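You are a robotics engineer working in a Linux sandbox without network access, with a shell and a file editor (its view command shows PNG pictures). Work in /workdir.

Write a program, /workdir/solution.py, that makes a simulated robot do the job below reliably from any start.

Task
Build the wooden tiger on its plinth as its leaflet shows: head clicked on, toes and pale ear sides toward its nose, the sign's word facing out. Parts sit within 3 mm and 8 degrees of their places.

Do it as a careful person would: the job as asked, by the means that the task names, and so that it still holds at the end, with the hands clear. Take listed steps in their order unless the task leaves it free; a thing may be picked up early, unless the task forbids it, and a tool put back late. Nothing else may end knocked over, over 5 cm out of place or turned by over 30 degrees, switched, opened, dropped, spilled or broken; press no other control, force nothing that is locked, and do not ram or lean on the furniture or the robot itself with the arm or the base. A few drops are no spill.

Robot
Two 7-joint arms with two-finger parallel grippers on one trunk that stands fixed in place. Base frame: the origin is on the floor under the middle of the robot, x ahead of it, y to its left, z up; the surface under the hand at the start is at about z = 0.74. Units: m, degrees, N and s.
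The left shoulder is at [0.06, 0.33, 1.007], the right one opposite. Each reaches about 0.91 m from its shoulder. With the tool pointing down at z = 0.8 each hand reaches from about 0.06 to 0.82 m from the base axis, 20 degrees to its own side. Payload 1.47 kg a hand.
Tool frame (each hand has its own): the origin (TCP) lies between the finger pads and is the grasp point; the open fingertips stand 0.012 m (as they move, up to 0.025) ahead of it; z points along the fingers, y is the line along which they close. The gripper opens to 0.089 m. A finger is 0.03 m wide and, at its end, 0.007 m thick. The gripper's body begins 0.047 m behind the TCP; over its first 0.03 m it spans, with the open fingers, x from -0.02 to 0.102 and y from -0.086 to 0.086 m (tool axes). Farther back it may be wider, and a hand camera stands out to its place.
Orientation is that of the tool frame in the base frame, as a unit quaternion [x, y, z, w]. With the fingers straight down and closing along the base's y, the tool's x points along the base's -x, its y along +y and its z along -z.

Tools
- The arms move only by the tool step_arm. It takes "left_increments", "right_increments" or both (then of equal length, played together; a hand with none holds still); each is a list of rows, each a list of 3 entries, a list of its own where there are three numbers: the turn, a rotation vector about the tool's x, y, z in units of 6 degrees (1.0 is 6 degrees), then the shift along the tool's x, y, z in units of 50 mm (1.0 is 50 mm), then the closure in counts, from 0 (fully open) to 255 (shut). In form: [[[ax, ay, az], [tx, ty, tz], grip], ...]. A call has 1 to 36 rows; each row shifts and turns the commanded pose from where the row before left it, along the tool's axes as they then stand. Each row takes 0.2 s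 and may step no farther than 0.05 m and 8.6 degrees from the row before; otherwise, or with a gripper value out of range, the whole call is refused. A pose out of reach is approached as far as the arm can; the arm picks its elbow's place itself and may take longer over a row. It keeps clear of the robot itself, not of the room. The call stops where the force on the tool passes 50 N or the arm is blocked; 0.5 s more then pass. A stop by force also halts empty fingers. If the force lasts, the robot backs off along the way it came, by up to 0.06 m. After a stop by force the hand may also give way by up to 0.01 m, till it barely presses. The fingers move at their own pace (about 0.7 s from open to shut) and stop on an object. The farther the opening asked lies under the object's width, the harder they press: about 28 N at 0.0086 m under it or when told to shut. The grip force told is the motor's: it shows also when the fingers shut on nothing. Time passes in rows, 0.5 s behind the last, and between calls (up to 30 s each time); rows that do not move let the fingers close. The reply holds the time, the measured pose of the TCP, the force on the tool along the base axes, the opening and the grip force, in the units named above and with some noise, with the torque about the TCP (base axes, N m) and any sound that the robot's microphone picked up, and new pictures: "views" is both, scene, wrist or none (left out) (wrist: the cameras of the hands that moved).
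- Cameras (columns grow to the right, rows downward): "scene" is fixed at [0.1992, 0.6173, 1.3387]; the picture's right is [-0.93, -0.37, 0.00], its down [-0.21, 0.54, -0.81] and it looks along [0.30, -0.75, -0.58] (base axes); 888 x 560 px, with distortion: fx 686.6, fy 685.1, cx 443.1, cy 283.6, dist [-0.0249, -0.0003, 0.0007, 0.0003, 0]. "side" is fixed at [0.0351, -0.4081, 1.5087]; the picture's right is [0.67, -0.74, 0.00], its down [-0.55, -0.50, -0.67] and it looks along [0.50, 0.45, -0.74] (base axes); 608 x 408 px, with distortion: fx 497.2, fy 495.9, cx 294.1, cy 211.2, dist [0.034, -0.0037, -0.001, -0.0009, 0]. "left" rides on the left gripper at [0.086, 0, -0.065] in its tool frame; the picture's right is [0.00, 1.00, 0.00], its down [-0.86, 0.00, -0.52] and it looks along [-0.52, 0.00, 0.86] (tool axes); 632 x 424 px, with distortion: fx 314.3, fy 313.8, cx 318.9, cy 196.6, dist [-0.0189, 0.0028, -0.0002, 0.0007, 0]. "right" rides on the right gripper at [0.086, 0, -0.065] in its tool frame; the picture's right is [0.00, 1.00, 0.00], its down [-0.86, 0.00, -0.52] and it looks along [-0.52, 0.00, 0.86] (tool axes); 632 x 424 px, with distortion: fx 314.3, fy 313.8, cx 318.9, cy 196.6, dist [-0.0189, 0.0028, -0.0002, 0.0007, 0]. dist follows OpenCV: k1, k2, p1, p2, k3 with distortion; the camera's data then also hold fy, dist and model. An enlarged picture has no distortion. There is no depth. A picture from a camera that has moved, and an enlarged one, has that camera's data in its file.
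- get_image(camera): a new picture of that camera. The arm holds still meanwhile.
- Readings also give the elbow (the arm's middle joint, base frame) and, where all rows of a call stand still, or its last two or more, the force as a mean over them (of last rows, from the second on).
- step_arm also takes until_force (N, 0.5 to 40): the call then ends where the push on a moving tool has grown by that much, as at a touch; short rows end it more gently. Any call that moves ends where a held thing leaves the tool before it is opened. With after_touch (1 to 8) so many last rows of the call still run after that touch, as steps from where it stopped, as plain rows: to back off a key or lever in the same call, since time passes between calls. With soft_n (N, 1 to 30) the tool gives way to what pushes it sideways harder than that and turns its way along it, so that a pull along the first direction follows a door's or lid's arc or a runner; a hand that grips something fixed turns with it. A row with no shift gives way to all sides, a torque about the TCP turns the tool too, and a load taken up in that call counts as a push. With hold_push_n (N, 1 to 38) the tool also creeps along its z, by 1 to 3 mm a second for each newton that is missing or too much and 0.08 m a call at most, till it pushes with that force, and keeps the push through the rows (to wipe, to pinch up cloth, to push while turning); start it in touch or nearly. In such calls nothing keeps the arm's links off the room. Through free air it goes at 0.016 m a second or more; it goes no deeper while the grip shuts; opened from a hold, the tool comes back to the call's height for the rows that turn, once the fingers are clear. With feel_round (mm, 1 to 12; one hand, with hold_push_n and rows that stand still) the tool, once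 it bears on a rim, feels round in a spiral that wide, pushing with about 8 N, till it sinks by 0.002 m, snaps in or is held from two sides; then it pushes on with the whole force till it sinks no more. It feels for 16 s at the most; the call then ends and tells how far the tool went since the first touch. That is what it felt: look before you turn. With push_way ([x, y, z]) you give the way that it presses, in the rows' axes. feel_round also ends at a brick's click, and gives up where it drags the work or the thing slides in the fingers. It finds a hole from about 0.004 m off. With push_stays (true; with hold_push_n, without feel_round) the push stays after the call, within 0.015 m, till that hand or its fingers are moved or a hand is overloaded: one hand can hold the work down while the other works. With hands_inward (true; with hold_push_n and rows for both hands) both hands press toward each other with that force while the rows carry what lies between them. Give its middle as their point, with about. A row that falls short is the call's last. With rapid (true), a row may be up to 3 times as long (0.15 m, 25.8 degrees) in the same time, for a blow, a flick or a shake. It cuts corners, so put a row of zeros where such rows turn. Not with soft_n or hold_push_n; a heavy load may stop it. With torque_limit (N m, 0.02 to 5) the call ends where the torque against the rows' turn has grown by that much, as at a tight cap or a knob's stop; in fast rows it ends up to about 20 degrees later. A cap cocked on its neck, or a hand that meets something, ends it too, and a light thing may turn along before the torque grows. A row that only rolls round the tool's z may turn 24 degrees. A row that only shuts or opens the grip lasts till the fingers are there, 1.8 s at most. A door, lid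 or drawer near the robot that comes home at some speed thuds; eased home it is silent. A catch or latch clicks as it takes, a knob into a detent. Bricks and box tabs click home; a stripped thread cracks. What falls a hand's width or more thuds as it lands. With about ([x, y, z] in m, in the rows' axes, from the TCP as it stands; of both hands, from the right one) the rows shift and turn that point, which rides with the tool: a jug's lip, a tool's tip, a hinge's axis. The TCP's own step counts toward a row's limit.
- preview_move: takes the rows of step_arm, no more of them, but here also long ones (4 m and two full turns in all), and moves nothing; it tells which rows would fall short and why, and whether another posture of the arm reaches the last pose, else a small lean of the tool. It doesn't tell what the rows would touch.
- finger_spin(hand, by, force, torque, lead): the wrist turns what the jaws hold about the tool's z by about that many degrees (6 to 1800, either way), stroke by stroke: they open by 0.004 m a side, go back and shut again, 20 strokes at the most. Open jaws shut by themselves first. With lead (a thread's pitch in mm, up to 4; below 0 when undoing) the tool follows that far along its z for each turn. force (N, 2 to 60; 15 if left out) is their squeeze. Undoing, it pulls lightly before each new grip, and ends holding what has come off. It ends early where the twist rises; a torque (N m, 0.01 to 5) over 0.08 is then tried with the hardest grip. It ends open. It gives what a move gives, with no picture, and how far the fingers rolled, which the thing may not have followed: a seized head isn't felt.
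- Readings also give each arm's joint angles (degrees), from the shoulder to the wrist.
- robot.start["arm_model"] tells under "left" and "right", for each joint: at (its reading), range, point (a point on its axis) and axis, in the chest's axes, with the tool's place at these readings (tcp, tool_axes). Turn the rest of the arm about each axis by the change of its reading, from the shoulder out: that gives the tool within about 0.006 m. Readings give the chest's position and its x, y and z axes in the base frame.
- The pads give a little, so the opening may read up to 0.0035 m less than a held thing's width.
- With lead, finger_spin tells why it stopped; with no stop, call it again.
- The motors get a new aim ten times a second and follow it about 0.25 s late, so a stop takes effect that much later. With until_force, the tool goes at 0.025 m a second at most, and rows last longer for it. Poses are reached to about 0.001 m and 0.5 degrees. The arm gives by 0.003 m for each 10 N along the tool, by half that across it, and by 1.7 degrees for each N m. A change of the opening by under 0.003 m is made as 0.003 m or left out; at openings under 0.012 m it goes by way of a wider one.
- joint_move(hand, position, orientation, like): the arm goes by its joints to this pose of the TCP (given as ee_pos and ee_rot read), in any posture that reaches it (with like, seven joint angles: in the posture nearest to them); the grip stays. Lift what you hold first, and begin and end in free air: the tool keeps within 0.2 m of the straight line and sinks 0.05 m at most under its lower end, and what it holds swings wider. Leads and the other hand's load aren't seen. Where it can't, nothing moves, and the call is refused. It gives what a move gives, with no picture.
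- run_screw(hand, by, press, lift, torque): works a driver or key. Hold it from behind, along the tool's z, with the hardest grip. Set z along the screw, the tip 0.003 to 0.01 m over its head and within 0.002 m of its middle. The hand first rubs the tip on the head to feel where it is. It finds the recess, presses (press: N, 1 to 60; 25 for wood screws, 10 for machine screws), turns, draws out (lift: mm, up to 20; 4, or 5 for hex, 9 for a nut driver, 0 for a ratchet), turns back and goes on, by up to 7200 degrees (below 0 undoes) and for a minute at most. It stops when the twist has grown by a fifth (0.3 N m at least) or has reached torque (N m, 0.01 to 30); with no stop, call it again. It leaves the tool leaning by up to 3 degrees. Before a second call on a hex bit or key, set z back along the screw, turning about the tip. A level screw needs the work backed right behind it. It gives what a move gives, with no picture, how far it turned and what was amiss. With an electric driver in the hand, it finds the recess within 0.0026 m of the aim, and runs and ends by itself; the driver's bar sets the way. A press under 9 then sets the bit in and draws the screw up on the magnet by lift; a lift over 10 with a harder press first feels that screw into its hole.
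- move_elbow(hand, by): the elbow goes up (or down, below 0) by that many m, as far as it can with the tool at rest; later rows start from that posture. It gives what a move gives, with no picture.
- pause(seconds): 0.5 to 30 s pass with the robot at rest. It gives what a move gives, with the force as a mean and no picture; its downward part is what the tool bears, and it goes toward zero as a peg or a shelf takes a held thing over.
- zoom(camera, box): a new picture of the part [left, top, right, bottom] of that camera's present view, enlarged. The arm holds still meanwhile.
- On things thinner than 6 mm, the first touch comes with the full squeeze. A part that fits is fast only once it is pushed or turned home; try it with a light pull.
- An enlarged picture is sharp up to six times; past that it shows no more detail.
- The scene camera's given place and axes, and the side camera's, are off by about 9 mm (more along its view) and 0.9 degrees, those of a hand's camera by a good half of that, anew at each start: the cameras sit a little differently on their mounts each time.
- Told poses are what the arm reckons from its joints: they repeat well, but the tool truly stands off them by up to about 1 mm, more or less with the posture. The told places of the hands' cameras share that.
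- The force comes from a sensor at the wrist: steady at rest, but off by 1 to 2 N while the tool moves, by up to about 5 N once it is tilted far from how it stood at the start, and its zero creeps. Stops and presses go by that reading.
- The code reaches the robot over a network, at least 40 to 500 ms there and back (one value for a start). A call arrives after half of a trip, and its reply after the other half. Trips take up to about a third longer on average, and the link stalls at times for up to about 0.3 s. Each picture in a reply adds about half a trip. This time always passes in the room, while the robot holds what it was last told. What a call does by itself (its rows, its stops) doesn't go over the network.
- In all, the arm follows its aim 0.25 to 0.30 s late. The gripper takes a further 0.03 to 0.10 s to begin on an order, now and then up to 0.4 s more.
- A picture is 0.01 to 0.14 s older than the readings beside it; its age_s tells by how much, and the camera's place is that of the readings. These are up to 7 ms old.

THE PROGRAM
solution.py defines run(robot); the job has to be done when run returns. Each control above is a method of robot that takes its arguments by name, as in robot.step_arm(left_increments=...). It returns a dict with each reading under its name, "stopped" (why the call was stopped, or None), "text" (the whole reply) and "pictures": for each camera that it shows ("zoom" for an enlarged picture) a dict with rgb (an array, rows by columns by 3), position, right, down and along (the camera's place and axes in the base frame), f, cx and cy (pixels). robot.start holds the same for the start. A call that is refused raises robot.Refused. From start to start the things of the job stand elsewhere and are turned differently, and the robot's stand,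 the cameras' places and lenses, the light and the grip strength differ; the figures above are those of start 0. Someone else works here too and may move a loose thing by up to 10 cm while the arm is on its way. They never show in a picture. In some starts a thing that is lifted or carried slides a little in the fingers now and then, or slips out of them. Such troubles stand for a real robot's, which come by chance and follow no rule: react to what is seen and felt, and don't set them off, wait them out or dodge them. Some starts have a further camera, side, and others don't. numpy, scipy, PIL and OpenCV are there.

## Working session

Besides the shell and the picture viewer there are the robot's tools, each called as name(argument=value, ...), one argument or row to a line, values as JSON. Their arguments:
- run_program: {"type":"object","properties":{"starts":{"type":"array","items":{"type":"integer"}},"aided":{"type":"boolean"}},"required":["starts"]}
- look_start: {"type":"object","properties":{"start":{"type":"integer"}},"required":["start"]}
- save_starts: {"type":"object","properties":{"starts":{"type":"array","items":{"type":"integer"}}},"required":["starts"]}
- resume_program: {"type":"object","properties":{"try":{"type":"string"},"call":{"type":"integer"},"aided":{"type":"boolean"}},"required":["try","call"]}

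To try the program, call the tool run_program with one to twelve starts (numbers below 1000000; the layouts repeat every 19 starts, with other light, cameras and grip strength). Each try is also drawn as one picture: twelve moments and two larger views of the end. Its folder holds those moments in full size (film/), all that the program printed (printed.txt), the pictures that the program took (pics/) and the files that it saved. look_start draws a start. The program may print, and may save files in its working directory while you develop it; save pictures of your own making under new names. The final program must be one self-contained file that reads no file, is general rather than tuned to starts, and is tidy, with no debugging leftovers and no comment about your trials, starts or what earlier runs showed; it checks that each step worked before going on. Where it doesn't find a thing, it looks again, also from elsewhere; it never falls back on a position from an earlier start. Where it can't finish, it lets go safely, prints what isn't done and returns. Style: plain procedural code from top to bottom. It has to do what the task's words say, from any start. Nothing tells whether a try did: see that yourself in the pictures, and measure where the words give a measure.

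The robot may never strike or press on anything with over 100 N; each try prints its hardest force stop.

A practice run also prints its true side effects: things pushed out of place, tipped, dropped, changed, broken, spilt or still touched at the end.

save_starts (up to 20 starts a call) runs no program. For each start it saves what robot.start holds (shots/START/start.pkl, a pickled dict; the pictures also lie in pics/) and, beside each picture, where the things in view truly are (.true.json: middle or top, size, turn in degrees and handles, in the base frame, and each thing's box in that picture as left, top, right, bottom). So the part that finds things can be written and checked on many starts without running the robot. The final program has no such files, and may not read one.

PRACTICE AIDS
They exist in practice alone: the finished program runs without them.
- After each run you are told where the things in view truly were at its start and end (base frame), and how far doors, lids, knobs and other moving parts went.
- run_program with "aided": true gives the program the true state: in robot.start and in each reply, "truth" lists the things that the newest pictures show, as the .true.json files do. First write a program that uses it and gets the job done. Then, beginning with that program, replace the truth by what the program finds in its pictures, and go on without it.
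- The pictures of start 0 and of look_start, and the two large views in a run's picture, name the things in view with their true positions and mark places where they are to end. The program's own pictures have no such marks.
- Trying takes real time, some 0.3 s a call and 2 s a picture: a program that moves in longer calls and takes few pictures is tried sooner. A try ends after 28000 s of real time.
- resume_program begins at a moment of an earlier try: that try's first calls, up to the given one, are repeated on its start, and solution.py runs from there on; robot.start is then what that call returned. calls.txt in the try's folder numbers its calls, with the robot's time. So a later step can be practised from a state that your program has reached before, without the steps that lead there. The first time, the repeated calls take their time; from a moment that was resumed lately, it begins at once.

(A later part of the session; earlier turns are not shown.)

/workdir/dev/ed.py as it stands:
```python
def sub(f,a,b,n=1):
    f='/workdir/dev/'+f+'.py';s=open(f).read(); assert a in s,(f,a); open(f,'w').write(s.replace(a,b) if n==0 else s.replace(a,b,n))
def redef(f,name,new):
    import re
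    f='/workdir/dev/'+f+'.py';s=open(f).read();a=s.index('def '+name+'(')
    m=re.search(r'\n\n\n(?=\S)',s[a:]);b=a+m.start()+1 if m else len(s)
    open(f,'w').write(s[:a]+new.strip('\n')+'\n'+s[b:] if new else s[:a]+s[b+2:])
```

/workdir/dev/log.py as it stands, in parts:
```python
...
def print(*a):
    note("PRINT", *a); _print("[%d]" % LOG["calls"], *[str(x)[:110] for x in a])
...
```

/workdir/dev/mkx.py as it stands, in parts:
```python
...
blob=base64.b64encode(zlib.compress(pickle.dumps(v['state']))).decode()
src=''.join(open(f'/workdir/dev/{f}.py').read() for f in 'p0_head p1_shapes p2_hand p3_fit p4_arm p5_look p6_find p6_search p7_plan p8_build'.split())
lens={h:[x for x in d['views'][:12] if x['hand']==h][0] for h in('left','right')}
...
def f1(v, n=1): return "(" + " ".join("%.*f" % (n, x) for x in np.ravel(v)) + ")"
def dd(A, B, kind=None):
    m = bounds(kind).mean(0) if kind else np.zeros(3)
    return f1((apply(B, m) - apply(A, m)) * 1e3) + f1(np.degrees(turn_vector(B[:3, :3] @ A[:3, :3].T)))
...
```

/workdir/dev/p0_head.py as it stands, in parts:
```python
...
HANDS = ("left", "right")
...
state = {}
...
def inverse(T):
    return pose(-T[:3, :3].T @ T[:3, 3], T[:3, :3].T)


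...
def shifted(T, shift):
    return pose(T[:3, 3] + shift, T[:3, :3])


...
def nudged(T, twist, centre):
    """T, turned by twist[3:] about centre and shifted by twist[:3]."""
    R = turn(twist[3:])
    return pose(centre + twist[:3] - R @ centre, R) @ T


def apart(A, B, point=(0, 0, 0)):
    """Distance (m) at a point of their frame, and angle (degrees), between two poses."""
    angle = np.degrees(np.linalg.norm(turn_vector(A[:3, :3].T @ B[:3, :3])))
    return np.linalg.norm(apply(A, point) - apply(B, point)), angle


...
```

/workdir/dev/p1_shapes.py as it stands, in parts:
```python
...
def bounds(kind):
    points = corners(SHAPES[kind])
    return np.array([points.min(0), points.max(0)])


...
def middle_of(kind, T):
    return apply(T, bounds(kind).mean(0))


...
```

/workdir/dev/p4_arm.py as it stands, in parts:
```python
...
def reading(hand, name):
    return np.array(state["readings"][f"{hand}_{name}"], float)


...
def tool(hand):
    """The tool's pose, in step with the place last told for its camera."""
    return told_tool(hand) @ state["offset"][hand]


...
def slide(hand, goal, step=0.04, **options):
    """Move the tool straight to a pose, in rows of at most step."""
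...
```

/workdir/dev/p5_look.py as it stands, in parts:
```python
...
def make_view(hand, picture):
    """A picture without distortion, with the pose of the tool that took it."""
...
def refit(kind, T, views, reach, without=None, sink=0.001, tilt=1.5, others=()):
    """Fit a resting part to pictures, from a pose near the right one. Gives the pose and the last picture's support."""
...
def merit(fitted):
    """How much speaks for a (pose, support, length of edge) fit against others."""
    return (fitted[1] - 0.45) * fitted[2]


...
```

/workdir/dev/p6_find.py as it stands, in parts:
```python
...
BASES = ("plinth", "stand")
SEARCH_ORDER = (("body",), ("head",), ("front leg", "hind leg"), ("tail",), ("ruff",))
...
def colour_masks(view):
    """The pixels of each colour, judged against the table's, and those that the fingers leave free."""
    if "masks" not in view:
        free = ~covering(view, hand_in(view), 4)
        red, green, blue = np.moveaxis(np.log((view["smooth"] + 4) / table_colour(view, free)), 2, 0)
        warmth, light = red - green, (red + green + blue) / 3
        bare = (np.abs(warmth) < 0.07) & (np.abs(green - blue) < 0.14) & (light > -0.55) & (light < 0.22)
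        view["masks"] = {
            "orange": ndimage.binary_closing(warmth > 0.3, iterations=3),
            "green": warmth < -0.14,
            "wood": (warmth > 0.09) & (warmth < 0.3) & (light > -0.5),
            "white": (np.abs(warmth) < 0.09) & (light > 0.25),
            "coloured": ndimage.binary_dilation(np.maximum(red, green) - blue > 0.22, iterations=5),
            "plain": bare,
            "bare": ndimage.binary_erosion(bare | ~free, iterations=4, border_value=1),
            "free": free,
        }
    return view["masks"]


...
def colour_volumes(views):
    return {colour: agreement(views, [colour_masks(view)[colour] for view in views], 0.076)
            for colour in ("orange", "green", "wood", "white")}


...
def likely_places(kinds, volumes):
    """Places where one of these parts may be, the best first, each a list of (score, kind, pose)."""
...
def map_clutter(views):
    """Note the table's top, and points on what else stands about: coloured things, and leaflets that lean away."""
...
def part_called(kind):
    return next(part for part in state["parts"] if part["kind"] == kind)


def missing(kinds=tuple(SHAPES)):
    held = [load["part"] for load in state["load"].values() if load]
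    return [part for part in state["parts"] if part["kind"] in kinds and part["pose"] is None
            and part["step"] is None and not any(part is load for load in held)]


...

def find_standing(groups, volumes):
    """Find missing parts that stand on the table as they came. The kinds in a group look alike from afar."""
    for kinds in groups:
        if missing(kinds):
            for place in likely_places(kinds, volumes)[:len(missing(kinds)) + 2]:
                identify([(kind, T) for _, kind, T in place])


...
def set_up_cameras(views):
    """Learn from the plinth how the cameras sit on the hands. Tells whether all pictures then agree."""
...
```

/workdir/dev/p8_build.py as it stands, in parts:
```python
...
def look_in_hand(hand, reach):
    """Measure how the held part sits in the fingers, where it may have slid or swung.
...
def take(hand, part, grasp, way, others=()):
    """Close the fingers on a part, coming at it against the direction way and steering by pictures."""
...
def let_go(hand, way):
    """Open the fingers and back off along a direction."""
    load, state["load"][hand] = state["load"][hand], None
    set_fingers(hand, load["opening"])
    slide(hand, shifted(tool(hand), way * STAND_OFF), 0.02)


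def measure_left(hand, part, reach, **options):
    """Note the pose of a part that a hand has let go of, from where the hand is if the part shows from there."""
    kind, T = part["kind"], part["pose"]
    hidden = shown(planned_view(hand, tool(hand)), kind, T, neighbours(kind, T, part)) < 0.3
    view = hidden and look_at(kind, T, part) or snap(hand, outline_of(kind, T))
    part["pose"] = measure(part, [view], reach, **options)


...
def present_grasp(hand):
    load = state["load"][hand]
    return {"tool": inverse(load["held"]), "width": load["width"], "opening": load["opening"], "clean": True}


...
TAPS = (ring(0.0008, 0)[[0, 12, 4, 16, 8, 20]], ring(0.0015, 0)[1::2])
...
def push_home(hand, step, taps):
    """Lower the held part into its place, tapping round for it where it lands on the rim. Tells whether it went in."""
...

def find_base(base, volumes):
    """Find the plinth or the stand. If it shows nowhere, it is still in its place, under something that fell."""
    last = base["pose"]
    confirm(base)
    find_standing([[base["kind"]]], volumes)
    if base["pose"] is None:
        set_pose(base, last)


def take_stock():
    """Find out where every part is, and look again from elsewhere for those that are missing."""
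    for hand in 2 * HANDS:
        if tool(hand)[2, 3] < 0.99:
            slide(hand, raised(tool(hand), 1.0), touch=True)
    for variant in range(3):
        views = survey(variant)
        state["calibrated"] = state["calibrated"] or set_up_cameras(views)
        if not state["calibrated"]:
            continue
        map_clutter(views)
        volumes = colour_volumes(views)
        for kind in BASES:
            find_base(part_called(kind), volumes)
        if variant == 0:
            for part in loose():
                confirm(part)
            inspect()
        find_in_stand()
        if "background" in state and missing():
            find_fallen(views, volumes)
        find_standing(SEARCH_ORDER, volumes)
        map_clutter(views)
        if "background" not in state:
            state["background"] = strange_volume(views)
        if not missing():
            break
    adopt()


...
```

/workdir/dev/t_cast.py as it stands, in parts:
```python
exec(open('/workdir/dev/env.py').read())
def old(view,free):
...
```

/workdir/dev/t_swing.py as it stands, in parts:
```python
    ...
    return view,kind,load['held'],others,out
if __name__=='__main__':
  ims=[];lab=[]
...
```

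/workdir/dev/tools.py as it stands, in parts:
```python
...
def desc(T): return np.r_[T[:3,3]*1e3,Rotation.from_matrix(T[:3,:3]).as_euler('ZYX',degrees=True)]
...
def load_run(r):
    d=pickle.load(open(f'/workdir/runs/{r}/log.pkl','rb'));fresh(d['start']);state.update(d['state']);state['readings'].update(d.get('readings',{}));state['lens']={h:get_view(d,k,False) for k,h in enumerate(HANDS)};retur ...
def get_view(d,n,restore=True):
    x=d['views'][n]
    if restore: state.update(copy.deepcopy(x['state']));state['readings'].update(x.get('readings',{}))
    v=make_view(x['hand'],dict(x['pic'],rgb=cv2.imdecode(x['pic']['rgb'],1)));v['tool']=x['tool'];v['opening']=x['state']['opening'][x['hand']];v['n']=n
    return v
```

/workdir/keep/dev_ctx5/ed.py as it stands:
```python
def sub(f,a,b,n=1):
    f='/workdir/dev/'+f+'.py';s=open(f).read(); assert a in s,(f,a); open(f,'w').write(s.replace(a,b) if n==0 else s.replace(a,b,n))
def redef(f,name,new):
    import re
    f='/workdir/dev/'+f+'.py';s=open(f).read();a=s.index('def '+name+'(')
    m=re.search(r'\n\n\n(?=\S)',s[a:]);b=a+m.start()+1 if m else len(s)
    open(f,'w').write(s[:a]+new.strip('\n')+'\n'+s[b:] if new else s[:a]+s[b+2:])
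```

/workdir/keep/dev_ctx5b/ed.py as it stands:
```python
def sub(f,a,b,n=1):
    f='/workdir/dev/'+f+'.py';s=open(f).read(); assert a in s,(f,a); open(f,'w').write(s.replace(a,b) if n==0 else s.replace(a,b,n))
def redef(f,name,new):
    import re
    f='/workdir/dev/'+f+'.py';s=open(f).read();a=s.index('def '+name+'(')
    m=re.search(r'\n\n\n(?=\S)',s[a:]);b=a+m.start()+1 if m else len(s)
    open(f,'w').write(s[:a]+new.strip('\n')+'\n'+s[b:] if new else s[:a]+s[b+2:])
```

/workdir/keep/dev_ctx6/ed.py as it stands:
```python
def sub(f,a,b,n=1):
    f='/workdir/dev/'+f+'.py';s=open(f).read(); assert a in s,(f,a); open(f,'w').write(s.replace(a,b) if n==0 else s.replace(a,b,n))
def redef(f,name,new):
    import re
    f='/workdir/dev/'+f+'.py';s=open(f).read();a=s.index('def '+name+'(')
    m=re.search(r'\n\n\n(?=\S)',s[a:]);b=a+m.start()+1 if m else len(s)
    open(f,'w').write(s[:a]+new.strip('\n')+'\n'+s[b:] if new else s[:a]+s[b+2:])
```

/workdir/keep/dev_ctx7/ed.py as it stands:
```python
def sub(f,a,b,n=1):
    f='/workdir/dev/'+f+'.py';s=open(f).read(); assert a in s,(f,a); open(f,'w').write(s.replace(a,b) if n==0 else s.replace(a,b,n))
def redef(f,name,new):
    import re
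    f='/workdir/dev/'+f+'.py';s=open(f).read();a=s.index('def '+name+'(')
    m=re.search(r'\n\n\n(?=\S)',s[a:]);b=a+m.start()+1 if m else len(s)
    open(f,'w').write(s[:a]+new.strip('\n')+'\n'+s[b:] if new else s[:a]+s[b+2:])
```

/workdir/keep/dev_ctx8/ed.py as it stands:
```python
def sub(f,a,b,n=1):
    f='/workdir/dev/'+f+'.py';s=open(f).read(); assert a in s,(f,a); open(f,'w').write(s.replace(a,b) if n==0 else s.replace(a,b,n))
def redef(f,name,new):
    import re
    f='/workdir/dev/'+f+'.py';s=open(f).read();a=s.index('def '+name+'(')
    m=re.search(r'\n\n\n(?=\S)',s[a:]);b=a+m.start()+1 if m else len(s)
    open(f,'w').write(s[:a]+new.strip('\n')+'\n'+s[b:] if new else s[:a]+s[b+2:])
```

```bash
cd /workdir; export OMP_NUM_THREADS=1 OPENBLAS_NUM_THREADS=1; cat > /tmp/w5.py <<'EOF'
import glob,cv2,numpy as np,sys
np.set_printoptions(precision=2,suppress=True,linewidth=170)
for cam in ('left','right','scene','side'):
    rows=[]
    for f in sorted(glob.glob(f'/workdir/shots/*/pics/000_{cam}.png')):
        im=cv2.imread(f)[:,:,::-1].astype('f4');g=im.mean(2);hp=g-cv2.GaussianBlur(g,(0,0),2)
        p=im[::4,::4].reshape(-1,3)+4;p=p[(p.mean(1)>50)&(p.max(1)<250)]
        s1=cv2.GaussianBlur(g,(0,0),.7);s2=cv2.GaussianBlur(g,(0,0),2.5)
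        m=lambda s:np.quantile(np.hypot(cv2.Sobel(s,-1,1,0),cv2.Sobel(s,-1,0,1)),.995)
        rows.append((int(f.split('/')[3]),np.median(np.abs(hp))*1.48,m(s1)/m(s2),g.mean(),*np.median(np.diff(np.log(p)),0),(im.max(2)>253).mean()))
    a=np.array(rows);print(cam,len(a),np.median(a[:,1:],0))
    for c,n in enumerate('noise sharp mean t1 t2 sat'.split(),1):
        o=np.argsort(a[:,c]);print('  ',n,' '.join('%d:%.2f'%(a[i,0],a[i,c]) for i in np.r_[o[:3],o[-3:]]))
EOF
python /tmp/w5.py
```

```text
left 39 [ 1.94  2.16 99.02 -0.03 -0.13  0.  ]
   noise 1014:1.09 10:1.16 1002:1.20 4:2.73 17:2.87 1015:2.88
   sharp 1004:1.80 15:1.85 17:1.88 12:2.40 1012:2.44 1009:2.48
   mean 2:79.96 13:80.48 17:83.52 1010:127.30 18:129.54 1018:141.74
   t1 1015:-0.08 1011:-0.08 1:-0.07 1004:0.03 0:0.03 1014:0.05
   t2 12:-0.21 1002:-0.21 11:-0.20 15:-0.10 1018:-0.09 16:-0.09
   sat 1:0.00 1004:0.00 1002:0.00 18:0.06 1010:0.09 1018:0.11
right 39 [  2.14   2.18 108.84  -0.03  -0.15   0.  ]
   noise 1009:1.18 1016:1.35 5:1.36 3:3.06 1002:3.24 10:3.43
   sharp 0:1.83 11:1.88 1010:1.89 1015:2.45 1000:2.46 1014:2.48
   mean 1002:86.49 1001:88.88 8:89.78 1017:128.90 1012:132.14 1003:141.75
   t1 17:-0.10 5:-0.09 3:-0.07 1010:0.03 1005:0.03 11:0.03
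   t2 17:-0.23 1009:-0.22 3:-0.22 1007:-0.11 14:-0.09 1018:-0.09
   sat 0:0.00 1000:0.00 1002:0.00 1004:0.05 1017:0.07 1003:0.08
scene 39 [  1.73   2.4  103.4    0.    -0.06   0.  ]
   noise 5:1.01 0:1.05 12:1.05 1019:2.93 1014:3.05 1004:3.23
   sharp 1000:2.10 17:2.23 1017:2.26 1006:2.80 15:2.83 1:2.84
   mean 2:83.78 1010:86.78 1006:88.21 1003:125.65 13:127.12 1018:133.36
   t1 4:-0.07 1012:-0.06 3:-0.06 1009:0.05 1018:0.05 1003:0.05
   t2 3:-0.14 1002:-0.13 12:-0.11 1003:-0.02 1007:0.00 1018:0.02
   sat 0:0.00 1000:0.00 1002:0.00 13:0.06 4:0.06 5:0.10
side 39 [  1.96   2.38 105.09   0.    -0.07   0.  ]
   noise 1016:1.35 1019:1.35 2:1.39 8:3.33 9:3.37 15:3.44
   sharp 14:2.11 1003:2.15 18:2.15 1011:2.54 1014:2.58 10:2.66
   mean 17:78.11 1002:80.52 3:82.43 1015:131.36 1013:138.65 1007:140.20
   t1 10:-0.09 3:-0.06 13:-0.06 1010:0.03 1009:0.04 7:0.06
   t2 17:-0.14 11:-0.13 3:-0.13 9:-0.01 1011:0.01 1018:0.02
   sat 1000:0.00 1002:0.00 1004:0.00 1007:0.06 1013:0.08 1015:0.09
```

```bash
cd /workdir; export OMP_NUM_THREADS=1 OPENBLAS_NUM_THREADS=1; cat > dev/t_degrade.py <<'EOF'
exec(open('/workdir/dev/env.py').read())
rng=np.random.default_rng(0)
DEG=dict(none=(1,1,1),blue=(.72,1,1.25),warm=(1.3,1,.72),green=(.9,1.2,.9),magenta=(1.1,.8,1.1),bright=(1.5,1.5,1.5),vbright=(1.8,1.8,1.8),dark=(.4,.4,.4),blur=None,noise=None)
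def degrade(im,name):
    im=im.astype('f4')
    if name=='blur': im=cv2.GaussianBlur(im,(0,0),1.8)+rng.normal(0,2,im.shape)
    elif name=='noise': im=im+cv2.GaussianBlur(rng.normal(0,18,im.shape),(0,0),.6)
    else: im=im*DEG[name]+(rng.normal(0,2,im.shape) if name=='dark' else 0)
    return np.clip(im,0,255).round().astype('u1')
def dview(d,n,name,hands):
    x=d['views'][n];im=cv2.imdecode(x['pic']['rgb'],1)
    v=make_view(x['hand'],dict(x['pic'],rgb=degrade(im,name) if x['hand'] in hands else im));v['tool']=x['tool'].copy();v['opening']=x['state']['opening'][x['hand']];v['n']=n
    return v
if __name__=='__main__':
  hands=sys.argv[1].split(',');names=sys.argv[2].split(',') if sys.argv[2]!='all' else DEG
  for r in sys.argv[3:]:
    d=load_run(r)
    first=[v for v in d['views'] if 'background' not in v['state'] and sum(p['pose'] is not None for p in v['state']['parts'])==13 and not any(p['step'] is not None for p in v['state']['parts'])][0]
    true=[(p['kind'],p['pose']) for p in first['state']['parts']]
    for name in names:
        get_view(d,10);V=[dview(d,n,name,hands) for n in range(2,10)]
        for p in state['parts']: p['pose']=None
        vol=colour_volumes(V);msg=[]
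        for g in (('plinth',),('stand',))+SEARCH_ORDER:
            pl=likely_places(g,vol);m=g[0][:5]
            for k,T in true:
                if k in g:
                    hit=[i for i,p in enumerate(pl) if np.linalg.norm(middle_of(*p[0][1:])-middle_of(k,T))<.015]
                    m+=' %d:%.2f'%(hit[0],pl[hit[0]][0][0]) if hit else ' MISS'
            for k,T in true:
                if k in g: missing([k])[0]['pose']=T
            msg.append(m)
        state['parts']=copy.deepcopy(first['state']['parts'])
        try: map_clutter(V);c='bare %d clutter %d'%(len(state['bare']),len(state['clutter']))
        except Exception as e: c=repr(e)
        print(r[4:],name.ljust(8),'|'.join(msg),c,flush=True)
EOF
(timeout 570 python dev/t_degrade.py left,right all 033_start160 > /tmp/d1.txt 2>&1 &) ; timeout 570 python dev/t_degrade.py left,right all 033_start163 > /tmp/d2.txt 2>&1; sleep 15; cat /tmp/d1.txt /tmp/d2.txt
```

```text
start160 none     plint 0:0.70|stand 0:0.71|body 0:0.49|head 0:0.71|front 0:0.93 3:0.86 2:0.90 1:0.92|tail 0:0.87|ruff 0:0.78 bare 1591 clutter 11161
start160 blue     plint 0:0.70|stand 0:0.71|body 0:0.49|head 0:0.71|front 0:0.92 3:0.86 2:0.90 1:0.92|tail 0:0.86|ruff 0:0.78 bare 1594 clutter 11501
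start160 warm     plint 0:0.70|stand 0:0.71|body 0:0.49|head 0:0.71|front 0:0.93 3:0.86 2:0.90 1:0.92|tail 0:0.87|ruff 0:0.77 bare 1592 clutter 10997
start160 green    plint 0:0.70|stand 0:0.71|body 0:0.48|head 0:0.72|front 1:0.92 3:0.86 2:0.90 0:0.92|tail 0:0.86|ruff 0:0.77 bare 1591 clutter 11083
start160 magenta  plint 0:0.70|stand 0:0.71|body 0:0.49|head 0:0.71|front 0:0.93 3:0.86 2:0.89 1:0.92|tail 0:0.86|ruff 0:0.77 bare 1589 clutter 11329
start160 bright   plint 0:0.70|stand 0:0.67|body 0:0.47|head 0:0.62|front 0:0.92 2:0.86 1:0.87 3:0.78|tail 0:0.87|ruff 0:0.78 bare 1589 clutter 11474
start160 vbright  plint 0:0.70|stand MISS|body 0:0.44|head MISS|front 0:0.92 1:0.84 2:0.70 3:0.63|tail 0:0.81|ruff 1:0.74 bare 1590 clutter 11301
start160 dark     plint 0:0.70|stand 0:0.72|body 0:0.49|head 0:0.71|front 1:0.89 3:0.83 0:0.89 2:0.86|tail 0:0.87|ruff 0:0.77 bare 1152 clutter 11138
start160 blur     plint 0:0.70|stand 0:0.73|body 0:0.48|head 0:0.72|front 1:0.90 3:0.81 2:0.88 0:0.90|tail 0:0.87|ruff 0:0.77 bare 1583 clutter 11517
start160 noise    plint 0:0.68|stand 0:0.59|body 0:0.47|head 0:0.71|front 1:0.91 3:0.84 2:0.90 0:0.93|tail 0:0.84|ruff 0:0.76 bare 45 clutter 9022
start163 none     plint 0:0.70|stand 0:0.71|body 0:0.63|head 0:0.85|front 0:0.90 3:0.86 1:0.89 2:0.86|tail 0:0.90|ruff 0:0.78 bare 1743 clutter 10124
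start163 blue     plint 0:0.70|stand 0:0.71|body 0:0.62|head 0:0.85|front 0:0.90 3:0.86 1:0.89 2:0.86|tail 0:0.90|ruff 0:0.78 bare 1747 clutter 10224
start163 warm     plint 0:0.70|stand 0:0.46|body 0:0.59|head MISS|front 0:0.90 2:0.85 1:0.88 3:0.69|tail 0:0.88|ruff MISS bare 1744 clutter 10144
start163 green    plint 0:0.70|stand 0:0.71|body 0:0.62|head 0:0.86|front 0:0.90 3:0.86 1:0.89 2:0.87|tail 0:0.90|ruff MISS bare 1746 clutter 10077
start163 magenta  plint 0:0.70|stand 0:0.67|body 0:0.62|head 0:0.74|front 0:0.90 3:0.85 1:0.89 2:0.86|tail 0:0.89|ruff 0:0.78 bare 1743 clutter 10064
start163 bright   plint 0:0.70|stand MISS|body 0:0.47|head MISS|front 1:0.86 2:0.82 0:0.87 3:0.65|tail 0:0.59|ruff 17:0.34 bare 1749 clutter 7213
start163 vbright  plint 0:0.68|stand MISS|body 0:0.36|head MISS|front 0:0.74 1:0.72 4:0.52 5:0.51|tail MISS|ruff MISS bare 1920 clutter 4270
start163 dark     plint 0:0.70|stand 0:0.71|body 0:0.62|head 0:0.86|front 0:0.89 3:0.84 1:0.88 2:0.87|tail 0:0.89|ruff 0:0.78 bare 1706 clutter 10691
start163 blur     plint 0:0.70|stand 0:0.75|body 0:0.63|head 0:0.86|front 0:0.88 3:0.83 1:0.87 2:0.84|tail 0:0.90|ruff 0:0.76 bare 1742 clutter 10422
start163 noise    plint 0:0.68|stand 0:0.67|body 0:0.60|head 0:0.87|front 0:0.91 3:0.86 1:0.88 2:0.87|tail 0:0.90|ruff 0:0.78 bare 83 clutter 8917
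```

```bash
cd /workdir/dev; export OMP_NUM_THREADS=1 OPENBLAS_NUM_THREADS=1; PYTHONPATH=. python - <<'EOF'
from ed import *
sub('p6_find','''        warmth, light = red - green, (red + green + blue) / 3
''','''        # An overexposed channel is judged by the next one, as all the parts' bright colours are warm or white.
        over = np.moveaxis(view["smooth"] > 250, 2, 0)
        green = np.where(over[1], np.maximum(green, blue), green)
        red = np.where(over[0], np.maximum(red, green + 0.8 * (green - blue)), red)
        warmth, light = red - green, (red + green + blue) / 3
''')
sub('p6_find','''"white": (np.abs(warmth) < 0.09) & (light > 0.25),''','''"white": (np.abs(warmth) < 0.09) & (light > 0.25) | over[2],''')
sub('p6_find','''(light > -0.55) & (light < 0.22)
''','''(light > -0.55) & (light < 0.22) & ~over[2]
''')
EOF
cd ..; (timeout 570 python dev/t_degrade.py left,right none,blue,warm,green,magenta,bright,vbright 033_start160 > /tmp/d1.txt 2>&1;  timeout 570 python dev/t_degrade.py right warm,bright,vbright 033_start160 033_start163 >> /tmp/d1.txt 2>&1) &  timeout 570 python dev/t_degrade.py left,right none,blue,warm,green,magenta,bright,vbright 033_start163 > /tmp/d2.txt 2>&1; python dev/t_degrade.py left bright,vbright 033_start160 033_start163 >> /tmp/d2.txt 2>&1; wait; cat /tmp/d1.txt /tmp/d2.txt
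```

```text
start160 none     plint 0:0.70|stand 0:0.71|body 0:0.49|head 0:0.71|front 0:0.93 3:0.86 2:0.90 1:0.92|tail 0:0.87|ruff 0:0.78 bare 1591 clutter 11161
start160 blue     plint 0:0.70|stand 0:0.71|body 0:0.49|head 0:0.71|front 0:0.92 3:0.86 2:0.90 1:0.92|tail 0:0.86|ruff 0:0.78 bare 1594 clutter 11501
start160 warm     plint 0:0.70|stand 0:0.71|body 0:0.49|head 0:0.71|front 0:0.93 3:0.86 2:0.90 1:0.92|tail 0:0.87|ruff 0:0.77 bare 1592 clutter 10997
start160 green    plint 0:0.70|stand 0:0.71|body 0:0.48|head 0:0.72|front 1:0.92 3:0.86 2:0.90 0:0.92|tail 0:0.86|ruff 0:0.77 bare 1591 clutter 11083
start160 magenta  plint 0:0.70|stand 0:0.71|body 0:0.49|head 0:0.71|front 0:0.93 3:0.86 2:0.89 1:0.92|tail 0:0.86|ruff 0:0.77 bare 1589 clutter 11329
start160 bright   plint 0:0.70|stand 0:0.71|body 0:0.47|head 0:0.69|front 0:0.92 2:0.86 1:0.87 3:0.78|tail 0:0.87|ruff 0:0.78 bare 1589 clutter 11474
start160 vbright  plint 0:0.70|stand 0:0.64|body 0:0.44|head 0:0.70|front 0:0.92 1:0.84 2:0.74 3:0.65|tail 0:0.84|ruff 1:0.74 bare 1590 clutter 11260
start160 warm     plint 0:0.70|stand 0:0.71|body 0:0.49|head 0:0.71|front 0:0.93 3:0.86 2:0.90 1:0.92|tail 0:0.87|ruff 0:0.77 bare 1593 clutter 11149
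start160 bright   plint 0:0.70|stand 0:0.71|body 0:0.49|head 0:0.69|front 0:0.93 3:0.86 2:0.90 1:0.92|tail 0:0.87|ruff 0:0.78 bare 1591 clutter 11157
start160 vbright  plint 0:0.70|stand 0:0.64|body 0:0.49|head 0:0.70|front 0:0.93 3:0.86 2:0.88 1:0.91|tail 0:0.84|ruff 1:0.75 bare 1590 clutter 11183
start163 warm     plint 0:0.70|stand 0:0.66|body 0:0.63|head 0:0.64|front 0:0.90 3:0.86 1:0.89 2:0.86|tail 0:0.89|ruff 0:0.71 bare 1744 clutter 10103
start163 bright   plint 0:0.70|stand 0:0.45|body 0:0.63|head 0:0.62|front 0:0.90 3:0.86 1:0.88 2:0.86|tail 0:0.89|ruff 0:0.71 bare 1743 clutter 10470
start163 vbright  plint 0:0.68|stand 0:0.28|body 0:0.62|head 0:0.58|front 0:0.90 3:0.86 1:0.88 2:0.86|tail 0:0.87|ruff 0:0.74 bare 1317 clutter 9581
start163 none     plint 0:0.70|stand 0:0.71|body 0:0.63|head 0:0.85|front 0:0.90 3:0.86 1:0.89 2:0.86|tail 0:0.90|ruff 0:0.78 bare 1743 clutter 10124
start163 blue     plint 0:0.70|stand 0:0.71|body 0:0.62|head 0:0.85|front 0:0.90 3:0.86 1:0.89 2:0.86|tail 0:0.90|ruff 0:0.78 bare 1747 clutter 10224
start163 warm     plint 0:0.70|stand 0:0.67|body 0:0.59|head 0:0.64|front 0:0.90 2:0.85 1:0.88 3:0.69|tail 0:0.89|ruff 2:0.66 bare 1744 clutter 10056
start163 green    plint 0:0.70|stand 0:0.71|body 0:0.62|head 0:0.86|front 0:0.90 3:0.86 1:0.89 2:0.87|tail 0:0.90|ruff 1:0.69 bare 1746 clutter 10077
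start163 magenta  plint 0:0.70|stand 0:0.70|body 0:0.62|head 0:0.74|front 0:0.90 3:0.85 1:0.89 2:0.86|tail 0:0.89|ruff 0:0.78 bare 1743 clutter 10064
start163 bright   plint 0:0.70|stand 0:0.43|body 0:0.59|head 0:0.62|front 0:0.90 2:0.84 1:0.88 3:0.65|tail 0:0.87|ruff 3:0.66 bare 1743 clutter 10472
start163 vbright  plint 0:0.68|stand MISS|body 0:0.59|head MISS|front 0:0.86 2:0.80 1:0.83 4:0.62|tail 0:0.85|ruff 6:0.61 bare 1302 clutter 9939
start160 bright   plint 0:0.70|stand 0:0.71|body 0:0.47|head 0:0.71|front 0:0.92 2:0.86 1:0.87 3:0.78|tail 0:0.87|ruff 0:0.78 bare 1589 clutter 11478
start160 vbright  plint 0:0.70|stand 0:0.70|body 0:0.44|head 0:0.71|front 0:0.92 1:0.84 2:0.75 3:0.65|tail 0:0.87|ruff 0:0.77 bare 1590 clutter 11238
start163 bright   plint 0:0.70|stand 0:0.72|body 0:0.59|head 0:0.85|front 0:0.90 2:0.84 1:0.89 3:0.65|tail 0:0.89|ruff 0:0.76 bare 1743 clutter 10126
start163 vbright  plint 0:0.70|stand 0:0.54|body 0:0.60|head 0:0.85|front 0:0.86 2:0.80 1:0.85 4:0.62|tail 0:0.89|ruff 0:0.69 bare 1729 clutter 10482
```

```bash
cd /workdir/dev; export OMP_NUM_THREADS=1 OPENBLAS_NUM_THREADS=1; PYTHONPATH=. python - <<'EOF'
from ed import *
sub('p6_find','''def find_standing(groups, volumes):
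    """Find missing parts that stand on the table as they came. The kinds in a group look alike from afar."""
    for kinds in groups:
        if missing(kinds):
            for place in likely_places(kinds, volumes)[:len(missing(kinds)) + 2]:''','''def find_standing(groups, volumes, spare):
    """Find missing parts that stand on the table as they came, trying some spare places too.

    The kinds in a group look alike from afar.
    """
    for kinds in groups:
        if missing(kinds):
            for place in likely_places(kinds, volumes)[:len(missing(kinds)) + spare]:''')
sub('p8_build','def find_base(base, volumes):','def find_base(base, volumes, spare):')
sub('p8_build','''find_standing([[base["kind"]]], volumes)''','''find_standing([[base["kind"]]], volumes, spare)''')
sub('p8_build','''        volumes = colour_volumes(views)
        for kind in BASES:
            find_base(part_called(kind), volumes)''','''        volumes, spare = colour_volumes(views), 3 + 4 * variant
        for kind in BASES:
            find_base(part_called(kind), volumes, spare)''')
sub('p8_build','find_standing(SEARCH_ORDER, volumes)','find_standing(SEARCH_ORDER, volumes, spare)')
EOF
cd ..; sed -n '/^def refit/,/^def measure/p' dev/p5_look.py; cat > dev/t_degrade2.py <<'EOF'
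__name__='x';exec(open('/workdir/dev/t_degrade.py').read())
r=sys.argv[1];d=load_run(r);names=sys.argv[2].split(',') if sys.argv[2]!='all' else list(DEG)
best={}
for e in d['events']:
    if len(e[3])==1 and e[3][0]>=10 and e[5][1]>.7 and (e[3][0] not in best or merit(e[5])>merit(best[e[3][0]][5])): best[e[3][0]]=e
for name in names:
    out={}
    for n,e in best.items():
        get_view(d,n);v=dview(d,n,name,HANDS);kind,T=e[1],e[5][0]
        wo=[p for p in state['parts'] if p['kind']==kind and p['pose'] is not None and apart(p['pose'],T)[0]<.02]
        U,sh,_=refit(kind,shifted(T,(.001,-.001,0)),[v],.004,wo[0] if wo else None)
        out.setdefault(kind,[]).append((sh,np.linalg.norm((middle_of(kind,U)-middle_of(kind,T))[:2])*1e3))
    print(name.ljust(8),' '.join('%s %.2f/%.1f'%(k[:5],np.min(a,0)[0],np.max(a,0)[1]) for k,a in out.items()),flush=True)
EOF
timeout 570 python dev/t_degrade2.py 033_start160 all > /tmp/d1.txt 2>&1 & timeout 570 python dev/t_degrade2.py 033_start163 all > /tmp/d2.txt 2>&1; wait; cat /tmp/d1.txt /tmp/d2.txt
```

```text
def refit(kind, T, views, reach, without=None, sink=0.001, tilt=1.5, others=()):
    """Fit a resting part to pictures, from a pose near the right one. Gives the pose and the last picture's support."""
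    solids, others = shape_of(kind), neighbours(kind, T, without) + list(others)
    sightings = [(view, np.eye(4), hand_in(view) + others) for view in views]
    tilt = tilt if abs(T[2, 2]) > 0.95 else 3 * tilt
    T = fit(solids, sightings, T, prior((2 * reach, 2 * reach, sink), (tilt, tilt, 25)), reach)
    return T, *support(views[-1], solids, T, sightings[-1][2])


def first_good(fits):
    """The first (pose, support, ...) fit that is well borne out, or else the best one."""
    best = next(fits)
    while best[1] < SURE_FIT and (found := next(fits, None)):
        best = max(best, found, key=lambda candidate: candidate[1] - 0.04 * (candidate is found))
    return best


def merit(fitted):
    """How much speaks for a (pose, support, length of edge) fit against others."""
    return (fitted[1] - 0.45) * fitted[2]


def by_its_word(view, T, others):
    """The sign's pose, turned so that its word lies where a picture shows it, if it does."""
    plate, word = SHAPES["sign"][:2]
    poses = [T @ twin for twin in twins("sign")]
    return max(poses, key=lambda U: max(0.6, support(view, [word], U, others + [(plate, U)])[0]))


def best_twin(kind, T, view, without=None, bias=1.0):
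    """The fit of a resting part at a pose or, if that is better by more than bias, of one of its twins."""
    starts = [T @ twin for twin in twins(kind)]
    if kind == "sign":
        starts = [by_its_word(view, T, hand_in(view) + neighbours(kind, T, without))]
    fits = [refit(kind, start, [view], 0.003, without, 0.002) for start in starts]
    return max(fits, key=lambda fitted: merit(fitted) * (bias if fitted is fits[0] else 1))


def measure(part, views, reach, least=GOOD_FIT, **options):
none     plint 0.85/0.2 stand 0.81/0.0 sign 0.87/0.2 ear 0.86/0.3 body 0.84/0.1 head 0.97/0.1 front 0.86/0.8 hind  0.93/0.1 tail 0.86/0.1 ruff 0.95/0.7
blue     plint 0.84/0.2 stand 0.82/0.1 sign 0.40/1.3 ear 0.86/0.3 body 0.84/0.1 head 0.97/0.2 front 0.85/0.8 hind  0.93/0.1 tail 0.86/0.1 ruff 0.95/0.6
warm     plint 0.84/0.2 stand 0.80/0.1 sign 0.85/0.2 ear 0.86/0.3 body 0.81/0.1 head 0.95/0.1 front 0.85/0.8 hind  0.92/0.1 tail 0.87/0.1 ruff 0.94/0.7
green    plint 0.83/0.2 stand 0.81/0.0 sign 0.87/0.2 ear 0.86/0.3 body 0.84/0.1 head 0.97/0.1 front 0.85/0.8 hind  0.93/0.1 tail 0.86/0.1 ruff 0.95/0.6
magenta  plint 0.82/0.2 stand 0.81/0.0 sign 0.86/0.2 ear 0.86/0.3 body 0.84/0.1 head 0.97/0.1 front 0.86/0.8 hind  0.93/0.1 tail 0.86/0.1 ruff 0.95/0.7
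bright   plint 0.86/0.2 stand 0.81/0.1 sign 0.87/0.2 ear 0.86/0.3 body 0.71/0.1 head 0.97/0.1 front 0.87/0.8 hind  0.94/0.1 tail 0.87/0.1 ruff 0.96/0.6
vbright  plint 0.86/0.2 stand 0.67/0.3 sign 0.87/0.2 ear 0.86/0.3 body 0.55/0.1 head 0.95/0.2 front 0.83/0.8 hind  0.94/0.2 tail 0.87/0.1 ruff 0.96/0.7
dark     plint 0.78/0.2 stand 0.80/0.0 sign 0.50/2.8 ear 0.80/0.3 body 0.81/0.1 head 0.94/0.1 front 0.81/0.8 hind  0.87/0.1 tail 0.85/0.1 ruff 0.91/0.6
blur     plint 0.57/0.4 stand 0.72/0.3 sign 0.43/1.2 ear 0.79/0.3 body 0.80/0.1 head 0.91/0.2 front 0.75/0.9 hind  0.83/0.2 tail 0.80/0.4 ruff 0.89/0.6
noise    plint 0.83/0.3 stand 0.80/0.0 sign 0.67/1.2 ear 0.88/0.3 body 0.82/0.1 head 0.96/0.1 front 0.85/0.8 hind  0.94/0.1 tail 0.85/0.1 ruff 0.97/0.7
none     plint 0.82/0.6 stand 0.85/0.0 sign 0.93/0.2 ear 0.82/0.2 body 0.86/0.1 head 0.87/0.1 front 0.93/0.1 hind  0.92/0.1 tail 0.78/0.4 ruff 0.96/0.6
blue     plint 0.82/0.6 stand 0.86/0.0 sign 0.93/0.2 ear 0.82/0.2 body 0.85/0.1 head 0.93/0.1 front 0.91/0.1 hind  0.93/0.0 tail 0.79/0.7 ruff 0.95/0.7
warm     plint 0.82/0.6 stand 0.80/0.0 sign 0.93/0.2 ear 0.82/0.2 body 0.77/0.1 head 0.89/0.1 front 0.88/0.1 hind  0.92/0.1 tail 0.78/0.2 ruff 0.95/0.7
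green    plint 0.83/0.7 stand 0.84/0.0 sign 0.93/0.2 ear 0.82/0.2 body 0.86/0.1 head 0.87/0.1 front 0.93/0.1 hind  0.92/0.1 tail 0.79/0.3 ruff 0.97/0.7
magenta  plint 0.81/0.8 stand 0.85/0.1 sign 0.93/0.2 ear 0.82/0.2 body 0.83/0.2 head 0.87/0.1 front 0.93/0.1 hind  0.92/0.0 tail 0.78/0.4 ruff 0.93/0.7
bright   plint 0.83/0.6 stand 0.85/0.1 sign 0.96/0.2 ear 0.82/0.2 body 0.74/0.1 head 0.94/0.2 front 0.87/0.1 hind  0.93/0.1 tail 0.80/0.5 ruff 0.89/0.8
vbright  plint 0.83/0.6 stand 0.84/0.2 sign 0.79/0.2 ear 0.82/0.3 body 0.63/0.2 head 0.87/0.4 front 0.74/0.1 hind  0.84/0.1 tail 0.78/0.6 ruff 0.88/0.8
dark     plint 0.78/0.6 stand 0.81/0.1 sign 0.74/0.2 ear 0.83/0.2 body 0.86/0.1 head 0.83/0.1 front 0.91/0.1 hind  0.88/0.1 tail 0.77/0.4 ruff 0.93/0.6
blur     plint 0.63/0.5 stand 0.78/0.2 sign 0.78/0.2 ear 0.81/0.3 body 0.82/0.1 head 0.76/0.2 front 0.87/0.1 hind  0.85/0.1 tail 0.72/0.7 ruff 0.88/0.6
noise    plint 0.82/0.7 stand 0.85/0.1 sign 0.96/0.2 ear 0.84/0.1 body 0.86/0.1 head 0.90/0.1 front 0.94/0.1 hind  0.94/0.1 tail 0.80/0.4 ruff 0.96/0.6
```

```bash
cd /workdir; export OMP_NUM_THREADS=1 OPENBLAS_NUM_THREADS=1; cat > dev/t_degrade3.py <<'EOF'
__name__='x';exec(open('/workdir/dev/t_degrade.py').read())
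for r in sys.argv[2:]:
  d=load_run(r);get_view(d,10);ref=copy.deepcopy(state['camera'])
  for name in sys.argv[1].split(',') if sys.argv[1]!='all' else list(DEG):
    get_view(d,9);V=[]
    for n in range(2,10):
        x=d['views'][n];V.append(make_view(x['hand'],dict(x['pic'],rgb=degrade(cv2.imdecode(x['pic']['rgb'],1),name))))
    ok=set_up_cameras(V)
    print(r[4:],name.ljust(8),ok,[np.round(desc(inverse(ref[h])@state['camera'][h]),1).tolist() for h in HANDS],flush=True)
EOF
timeout 570 python dev/t_degrade3.py all 033_start160 > /tmp/d1.txt 2>&1 & timeout 570 python dev/t_degrade3.py none 033_start161 > /tmp/d2.txt 2>&1;  python dev/t_degrade.py left none 033_start161 >> /tmp/d2.txt 2>&1; timeout 500 python dev/t_degrade3.py blue,warm,bright,vbright,dark,blur 033_start163 >> /tmp/d2.txt 2>&1; wait; cat /tmp/d1.txt /tmp/d2.txt; for s in 159 164 160 163; do grep -A7 "push tail" runs/033_start$s/log.txt | cut -c1-160; done
```

```text
start160 none     True [[0.0, 0.0, 0.0, 0.0, 0.0, 0.0], [0.0, 0.0, 0.0, 0.0, 0.0, 0.0]]
start160 blue     True [[-0.0, 0.0, -0.0, -0.0, 0.0, 0.0], [-0.0, 0.0, -0.0, -0.0, 0.0, 0.0]]
start160 warm     True [[-0.0, -0.0, 0.0, 0.0, 0.0, -0.0], [-0.0, -0.0, 0.0, -0.0, -0.0, -0.0]]
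start160 green    True [[0.0, 0.0, -0.0, -0.0, -0.0, 0.0], [-0.0, 0.0, -0.0, -0.0, 0.0, 0.0]]
start160 magenta  True [[0.0, -0.0, 0.0, 0.0, -0.0, -0.0], [0.0, -0.0, 0.0, -0.0, -0.0, -0.0]]
start160 bright   True [[-0.0, -0.0, 0.0, -0.0, 0.0, -0.0], [0.0, -0.0, 0.0, -0.0, -0.0, -0.0]]
start160 vbright  True [[-0.0, -0.0, 0.0, -0.0, 0.0, -0.0], [0.0, 0.0, 0.0, -0.0, -0.0, 0.0]]
start160 dark     True [[0.1, -0.0, -0.0, 0.0, -0.0, -0.0], [-0.1, 0.0, -0.0, 0.0, 0.0, 0.0]]
start160 blur     True [[0.0, 0.0, -0.0, -0.0, -0.0, 0.0], [0.0, 0.1, 0.0, 0.0, -0.0, 0.0]]
start160 noise    True [[0.0, -0.0, -0.0, -0.0, -0.0, -0.0], [0.0, -0.0, 0.0, -0.0, -0.0, -0.0]]
start161 none     True [[0.0, 0.0, 0.0, 0.0, 0.0, 0.0], [0.0, 0.0, 0.0, 0.0, 0.0, 0.0]]
Traceback (most recent call last):
  File "/workdir/dev/t_degrade.py", line 18, in <module>
    first=[v for v in d['views'] if 'background' not in v['state'] and sum(p['pose'] is not None for p in v['state']['parts'])==13 and not any(p['step'] is not None for p in v['state']['parts'])][0]
          ~~~~~~~~~~~~~~~~~~~~~~~~~~~~~~~~~~~~~~~~~~~~~~~~~~~~~~~~~~~~~~~~~~~~~~~~~~~~~~~~~~~~~~~~~~~~~~~~~~~~~~~~~~~~~~~~~~~~~~~~~~~~~~~~~~~~~~~~~~~~~~~~~~~~~~~~~~~~~~~~~~~~~~~~~~~~~~~~~~~~~~~~~^^^
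IndexError: list index out of range
start163 blue     True [[-0.0, 0.0, -0.0, -0.0, 0.0, 0.0], [-0.0, -0.1, 0.0, -0.0, 0.0, -0.0]]
start163 warm     True [[0.0, -0.0, 0.0, -0.0, -0.0, -0.0], [-0.0, -0.1, 0.0, -0.0, 0.0, -0.1]]
start163 bright   True [[-0.0, -0.0, 0.0, -0.0, 0.0, 0.0], [-0.0, -0.1, 0.0, -0.0, 0.0, -0.1]]
start163 vbright  True [[-0.0, -0.0, 0.0, -0.0, 0.0, -0.0], [-0.0, -0.0, 0.0, 0.0, 0.0, 0.0]]
start163 dark     True [[0.0, 0.0, -0.0, 0.0, -0.0, 0.0], [-0.0, 0.0, -0.0, -0.0, 0.0, 0.0]]
start163 blur     True [[0.0, 0.1, -0.0, 0.0, 0.0, 0.1], [-0.1, 0.1, -0.0, -0.0, 0.0, 0.1]]
[349 674s] push tail home (360.3 1.2 931.7)
[354 686s]     r {'until_f': 4} rel (0.2 -0.5 -0.1) F (0.4 0.4 0.9) (0.00 0.00 0.02) gap 0.0122 TOUCH 
[354 686s]   pushed tail (0.2 -0.5 -0.1)(-0.0 0.2 -0.3)
[358 690s]   measure tail [103] (-0.2 2.2 1.2)(-3.4 0.1 1.6) 0.95 374 
[358 690s] MOUNTED 9 tail (2.1 0.4 1.2)(-0.2 3.4 1.6)
[358 690s]   plan sign 3.2 cpu 4
[358 690s] take right sign (0 -4 40) slant 15 cost 0.4
[362 700s]   measure sign [104] (-0.7 -0.1 -0.7)(0.3 -0.3 0.2) 0.85 455 
[347 578s] push tail home (415.7 67.3 931.8)
[352 589s]     r {'until_f': 4} rel (0.2 0.5 1.3) F (-1.2 0.1 0.9) (-0.07 -0.16 0.01) gap 0.012 TOUCH 
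[353 591s]     r {'until_f': 8} rel (-0.0 0.9 1.1) F (-0.8 0.0 0.7) (-0.06 -0.08 0.02) gap 0.012 TOUCH 
[353 591s]   pushed tail (-0.0 0.9 1.1)(-0.5 -0.3 -0.0)
[357 595s]   measure tail [98] (-1.7 1.8 1.0)(-3.0 -1.9 1.0) 0.92 351 x5
[357 595s] MOUNTED 9 tail (2.4 0.5 1.0)(-0.1 3.6 1.0)
[357 595s]   plan sign 3.1 cpu 4
[359 604s] take left sign (0 -4 40) slant 15 cost 0.4
[415 847s] push tail home (434.6 59.0 931.5)
[420 859s]     l {'until_f': 4} rel (0.1 0.3 0.4) F (-0.9 -0.4 0.5) (0.12 -0.06 -0.01) gap 0.0121 TOUCH 
[420 859s]   pushed tail (0.1 0.3 0.4)(-0.0 -0.0 0.1)
[424 864s]   measure tail [122] (0.2 0.5 -0.5)(0.9 -0.0 0.8) 0.94 434 
[424 864s] MOUNTED 9 tail (-0.5 0.2 -0.5)(0.1 0.9 0.8)
[424 864s]   plan sign 3.3 cpu 4
[425 872s] take right sign (0 -4 40) slant 14 cost 0.4
[429 880s]   measure sign [123] (-0.8 -2.2 0.1)(-0.2 -1.1 -0.4) 0.89 453 
[343 610s] push tail home (417.5 28.6 932.7)
[348 621s]     l {'until_f': 4} rel (0.0 -0.2 1.0) F (-0.3 -0.2 0.8) (0.07 -0.06 0.01) gap 0.0122 TOUCH 
[349 623s]     l {'until_f': 8} rel (0.0 -0.5 1.0) F (-0.3 0.5 0.9) (0.04 -0.08 0.01) gap 0.0122 TOUCH 
[349 623s]   pushed tail (0.0 -0.5 1.0)(0.1 -0.0 -0.2)
[353 627s]   measure tail [98] (0.4 0.5 0.8)(0.5 -1.2 0.4) 0.95 443 
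[353 627s] MOUNTED 9 tail (-0.5 -0.3 0.8)(-0.0 1.3 0.4)
[353 627s]   plan sign 3.1 cpu 4
[354 634s] take right sign (0 -4 40) slant 15 cost 0.4
```

```bash
cd /workdir; export OMP_NUM_THREADS=1 OPENBLAS_NUM_THREADS=1
python dev/mkx.py 033_start164 353 "    def peek(tag): print(tag,dd(np.eye(4),inverse(goal)@refit('tail',goal,[snap(hand,outline_of('tail',goal))],.003,part,.003)[0],'tail'))
    for k in range(6):
        slide(hand, shifted(tool(hand), -0.0005*goal[:3,0]), 0.0005); tell('nudge %d'%k)
    print(f1(tool(hand)[:3,2]@goal[:3,:3],2),f1(tool(hand)[:3,1]@goal[:3,:3],2),state['load'][hand]['opening'])"
```

```text
(no output)
```

resume_program(
  try="033_start164",
  call=353,
)

```text
start 164: the program ran to its end; ended at 600 s after 11 calls; force stops 0; side effects: none; picture: runs/035_start164/film.png
truly, at the start (base frame, m): tiger plinth middle [0.464, 0.014, 0.751], turned 121.0 degrees; front leg middle [0.295, 0.208, 0.774], turned 67.0 degrees; front leg middle [0.453, 0.168, 0.774], turned 171.0 degrees; hind leg middle [0.357, -0.156, 0.774], turned 32.0 degrees; hind leg middle [0.392, 0.188, 0.774], turned 39.0 degrees; tiger body middle [0.485, 0.274, 0.779], turned -75.0 degrees; neck ruff middle [0.295, 0.126, 0.747], turned 162.0 degrees; tiger ear middle [0.48, -0.145, 0.763], turned -82.0 degrees; tiger ear middle [0.487, -0.195, 0.763], turned -82.0 degrees; tiger tail middle [0.276, -0.2, 0.748], turned 118.0 degrees; name sign middle [0.435, -0.207, 0.761], turned -82.0 degrees; tiger head middle [0.272, -0.03, 0.763], turned 129.0 degrees; long rose stem middle [0.506, -0.388, 0.832], turned -90.0 degrees; short rose stem middle [0.445, -0.39, 0.812], turned -90.0 degrees; leaf sprig middle [0.385, -0.39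, 0.795], turned -90.0 degrees; parts stand middle [0.463, -0.203, 0.748], turned -82.0 degrees
truly, at the end (base frame, m): tiger plinth middle [0.464, 0.014, 0.751], turned 121.0 degrees; front leg middle [0.495, -0.033, 0.788], turned 121.0 degrees; front leg middle [0.466, -0.051, 0.788], turned 121.0 degrees; hind leg middle [0.416, 0.033, 0.788], turned 121.0 degrees; hind leg middle [0.446, 0.051, 0.788], turned 121.0 degrees; tiger body middle [0.453, 0.006, 0.851], turned 121.0 degrees; neck ruff middle [0.477, -0.034, 0.871], turned -35.0 degrees; tiger ear middle [0.488, -0.024, 0.931], turned 120.0 degrees; tiger ear middle [0.462, -0.04, 0.931], turned 121.0 degrees; tiger tail middle [0.419, 0.063, 0.896], turned 121.0 degrees; name sign middle [0.435, -0.207, 0.761], turned -82.0 degrees; tiger head middle [0.481, -0.041, 0.902], turned 121.0 degrees; tiger leaflet middle [0.691, 0.022, 0.873], turned -89.0 degrees; parts stand middle [0.463, -0.203, 0.748], turned -82.0 degrees
seated (0.6 -0.4 1.5)(0.0 0.4 -0.1) (0.4 0.7 0.7)
nudge 0 (0.1 -0.3 1.4)(0.3 -0.2 0.0) (0.7 -0.0 0.8)
nudge 1 (0.1 -0.3 1.4)(0.3 -0.2 0.0) (0.7 -0.0 0.9)
nudge 2 (-0.4 0.4 1.7)(0.2 -0.4 0.0) (1.5 0.2 0.4)
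nudge 3 (-0.6 0.5 1.7)(0.2 -0.4 0.0) (2.3 0.1 1.9)
nudge 4 (-1.0 0.3 1.7)(0.2 -0.4 0.0) (2.9 0.7 2.8)
nudge 5 (-1.1 0.2 1.6)(0.2 -0.4 0.0) (2.8 0.1 2.6)
(0.02 0.00 -1.00) (0.01 -1.00 -0.00) 0.026
before opening (-1.1 0.2 1.6)(0.2 -0.4 0.0) (2.8 0.1 2.6)
seen (1.5 0.7 1.3)(0.2 3.4 0.2)
```

```bash
cd /workdir; export OMP_NUM_THREADS=1 OPENBLAS_NUM_THREADS=1
cat > /tmp/body.txt <<'EOF'
    grasp=dict(present_grasp(hand),cost=0)
    def nudge(x,z=0): slide(hand, shifted(tool(hand), x*1e-3*goal[:3,0]+z*1e-3*Z), 0.0005)
    def tilt(a): slide(hand, nudged(tool(hand),np.r_[0*Z,np.radians(a)*goal[:3,1]],goal[:3,3]+.006*Z), 0.0005)
    V={'none':lambda:0,'fwd':lambda:nudge(-1.5),'back':lambda:nudge(1.5),'back2.5':lambda:nudge(2.5),'tiltfwd':lambda:tilt(-2),'fwd+down':lambda:nudge(-1.5,-1.5),'back+down':lambda:nudge(1.5,-1.5)}
    for name in list(V)*2:
        V[name]();F=reading(hand,"ft_force")@goal[:3,:3];at=(inverse(goal)@tool(hand)@state["load"][hand]["held"])
        part["pose"]=goal
        let_go(hand,Z)
        measure_left(hand,part,0.004,sink=0.003)
        print(name,f1((middle_of("tail",at)-bounds("tail").mean(0))*1e3),f1(F),"seen",dd(np.eye(4),inverse(goal)@part["pose"],"tail"))
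        take(hand,part,grasp,Z)
        slide(hand,shifted(tool(hand),0.024*Z),0.004)
        slide(hand,shifted(goal,0.024*Z)@inverse(state["load"][hand]["held"]))
        look_in_hand(hand,0.003)
        if not push_home(hand,9,TAPS[0]) and not push_home(hand,9,TAPS[1]): print("no");break
EOF
python dev/mkx.py 033_start164 353 "$(cat /tmp/body.txt)"
```

```text
(no output)
```

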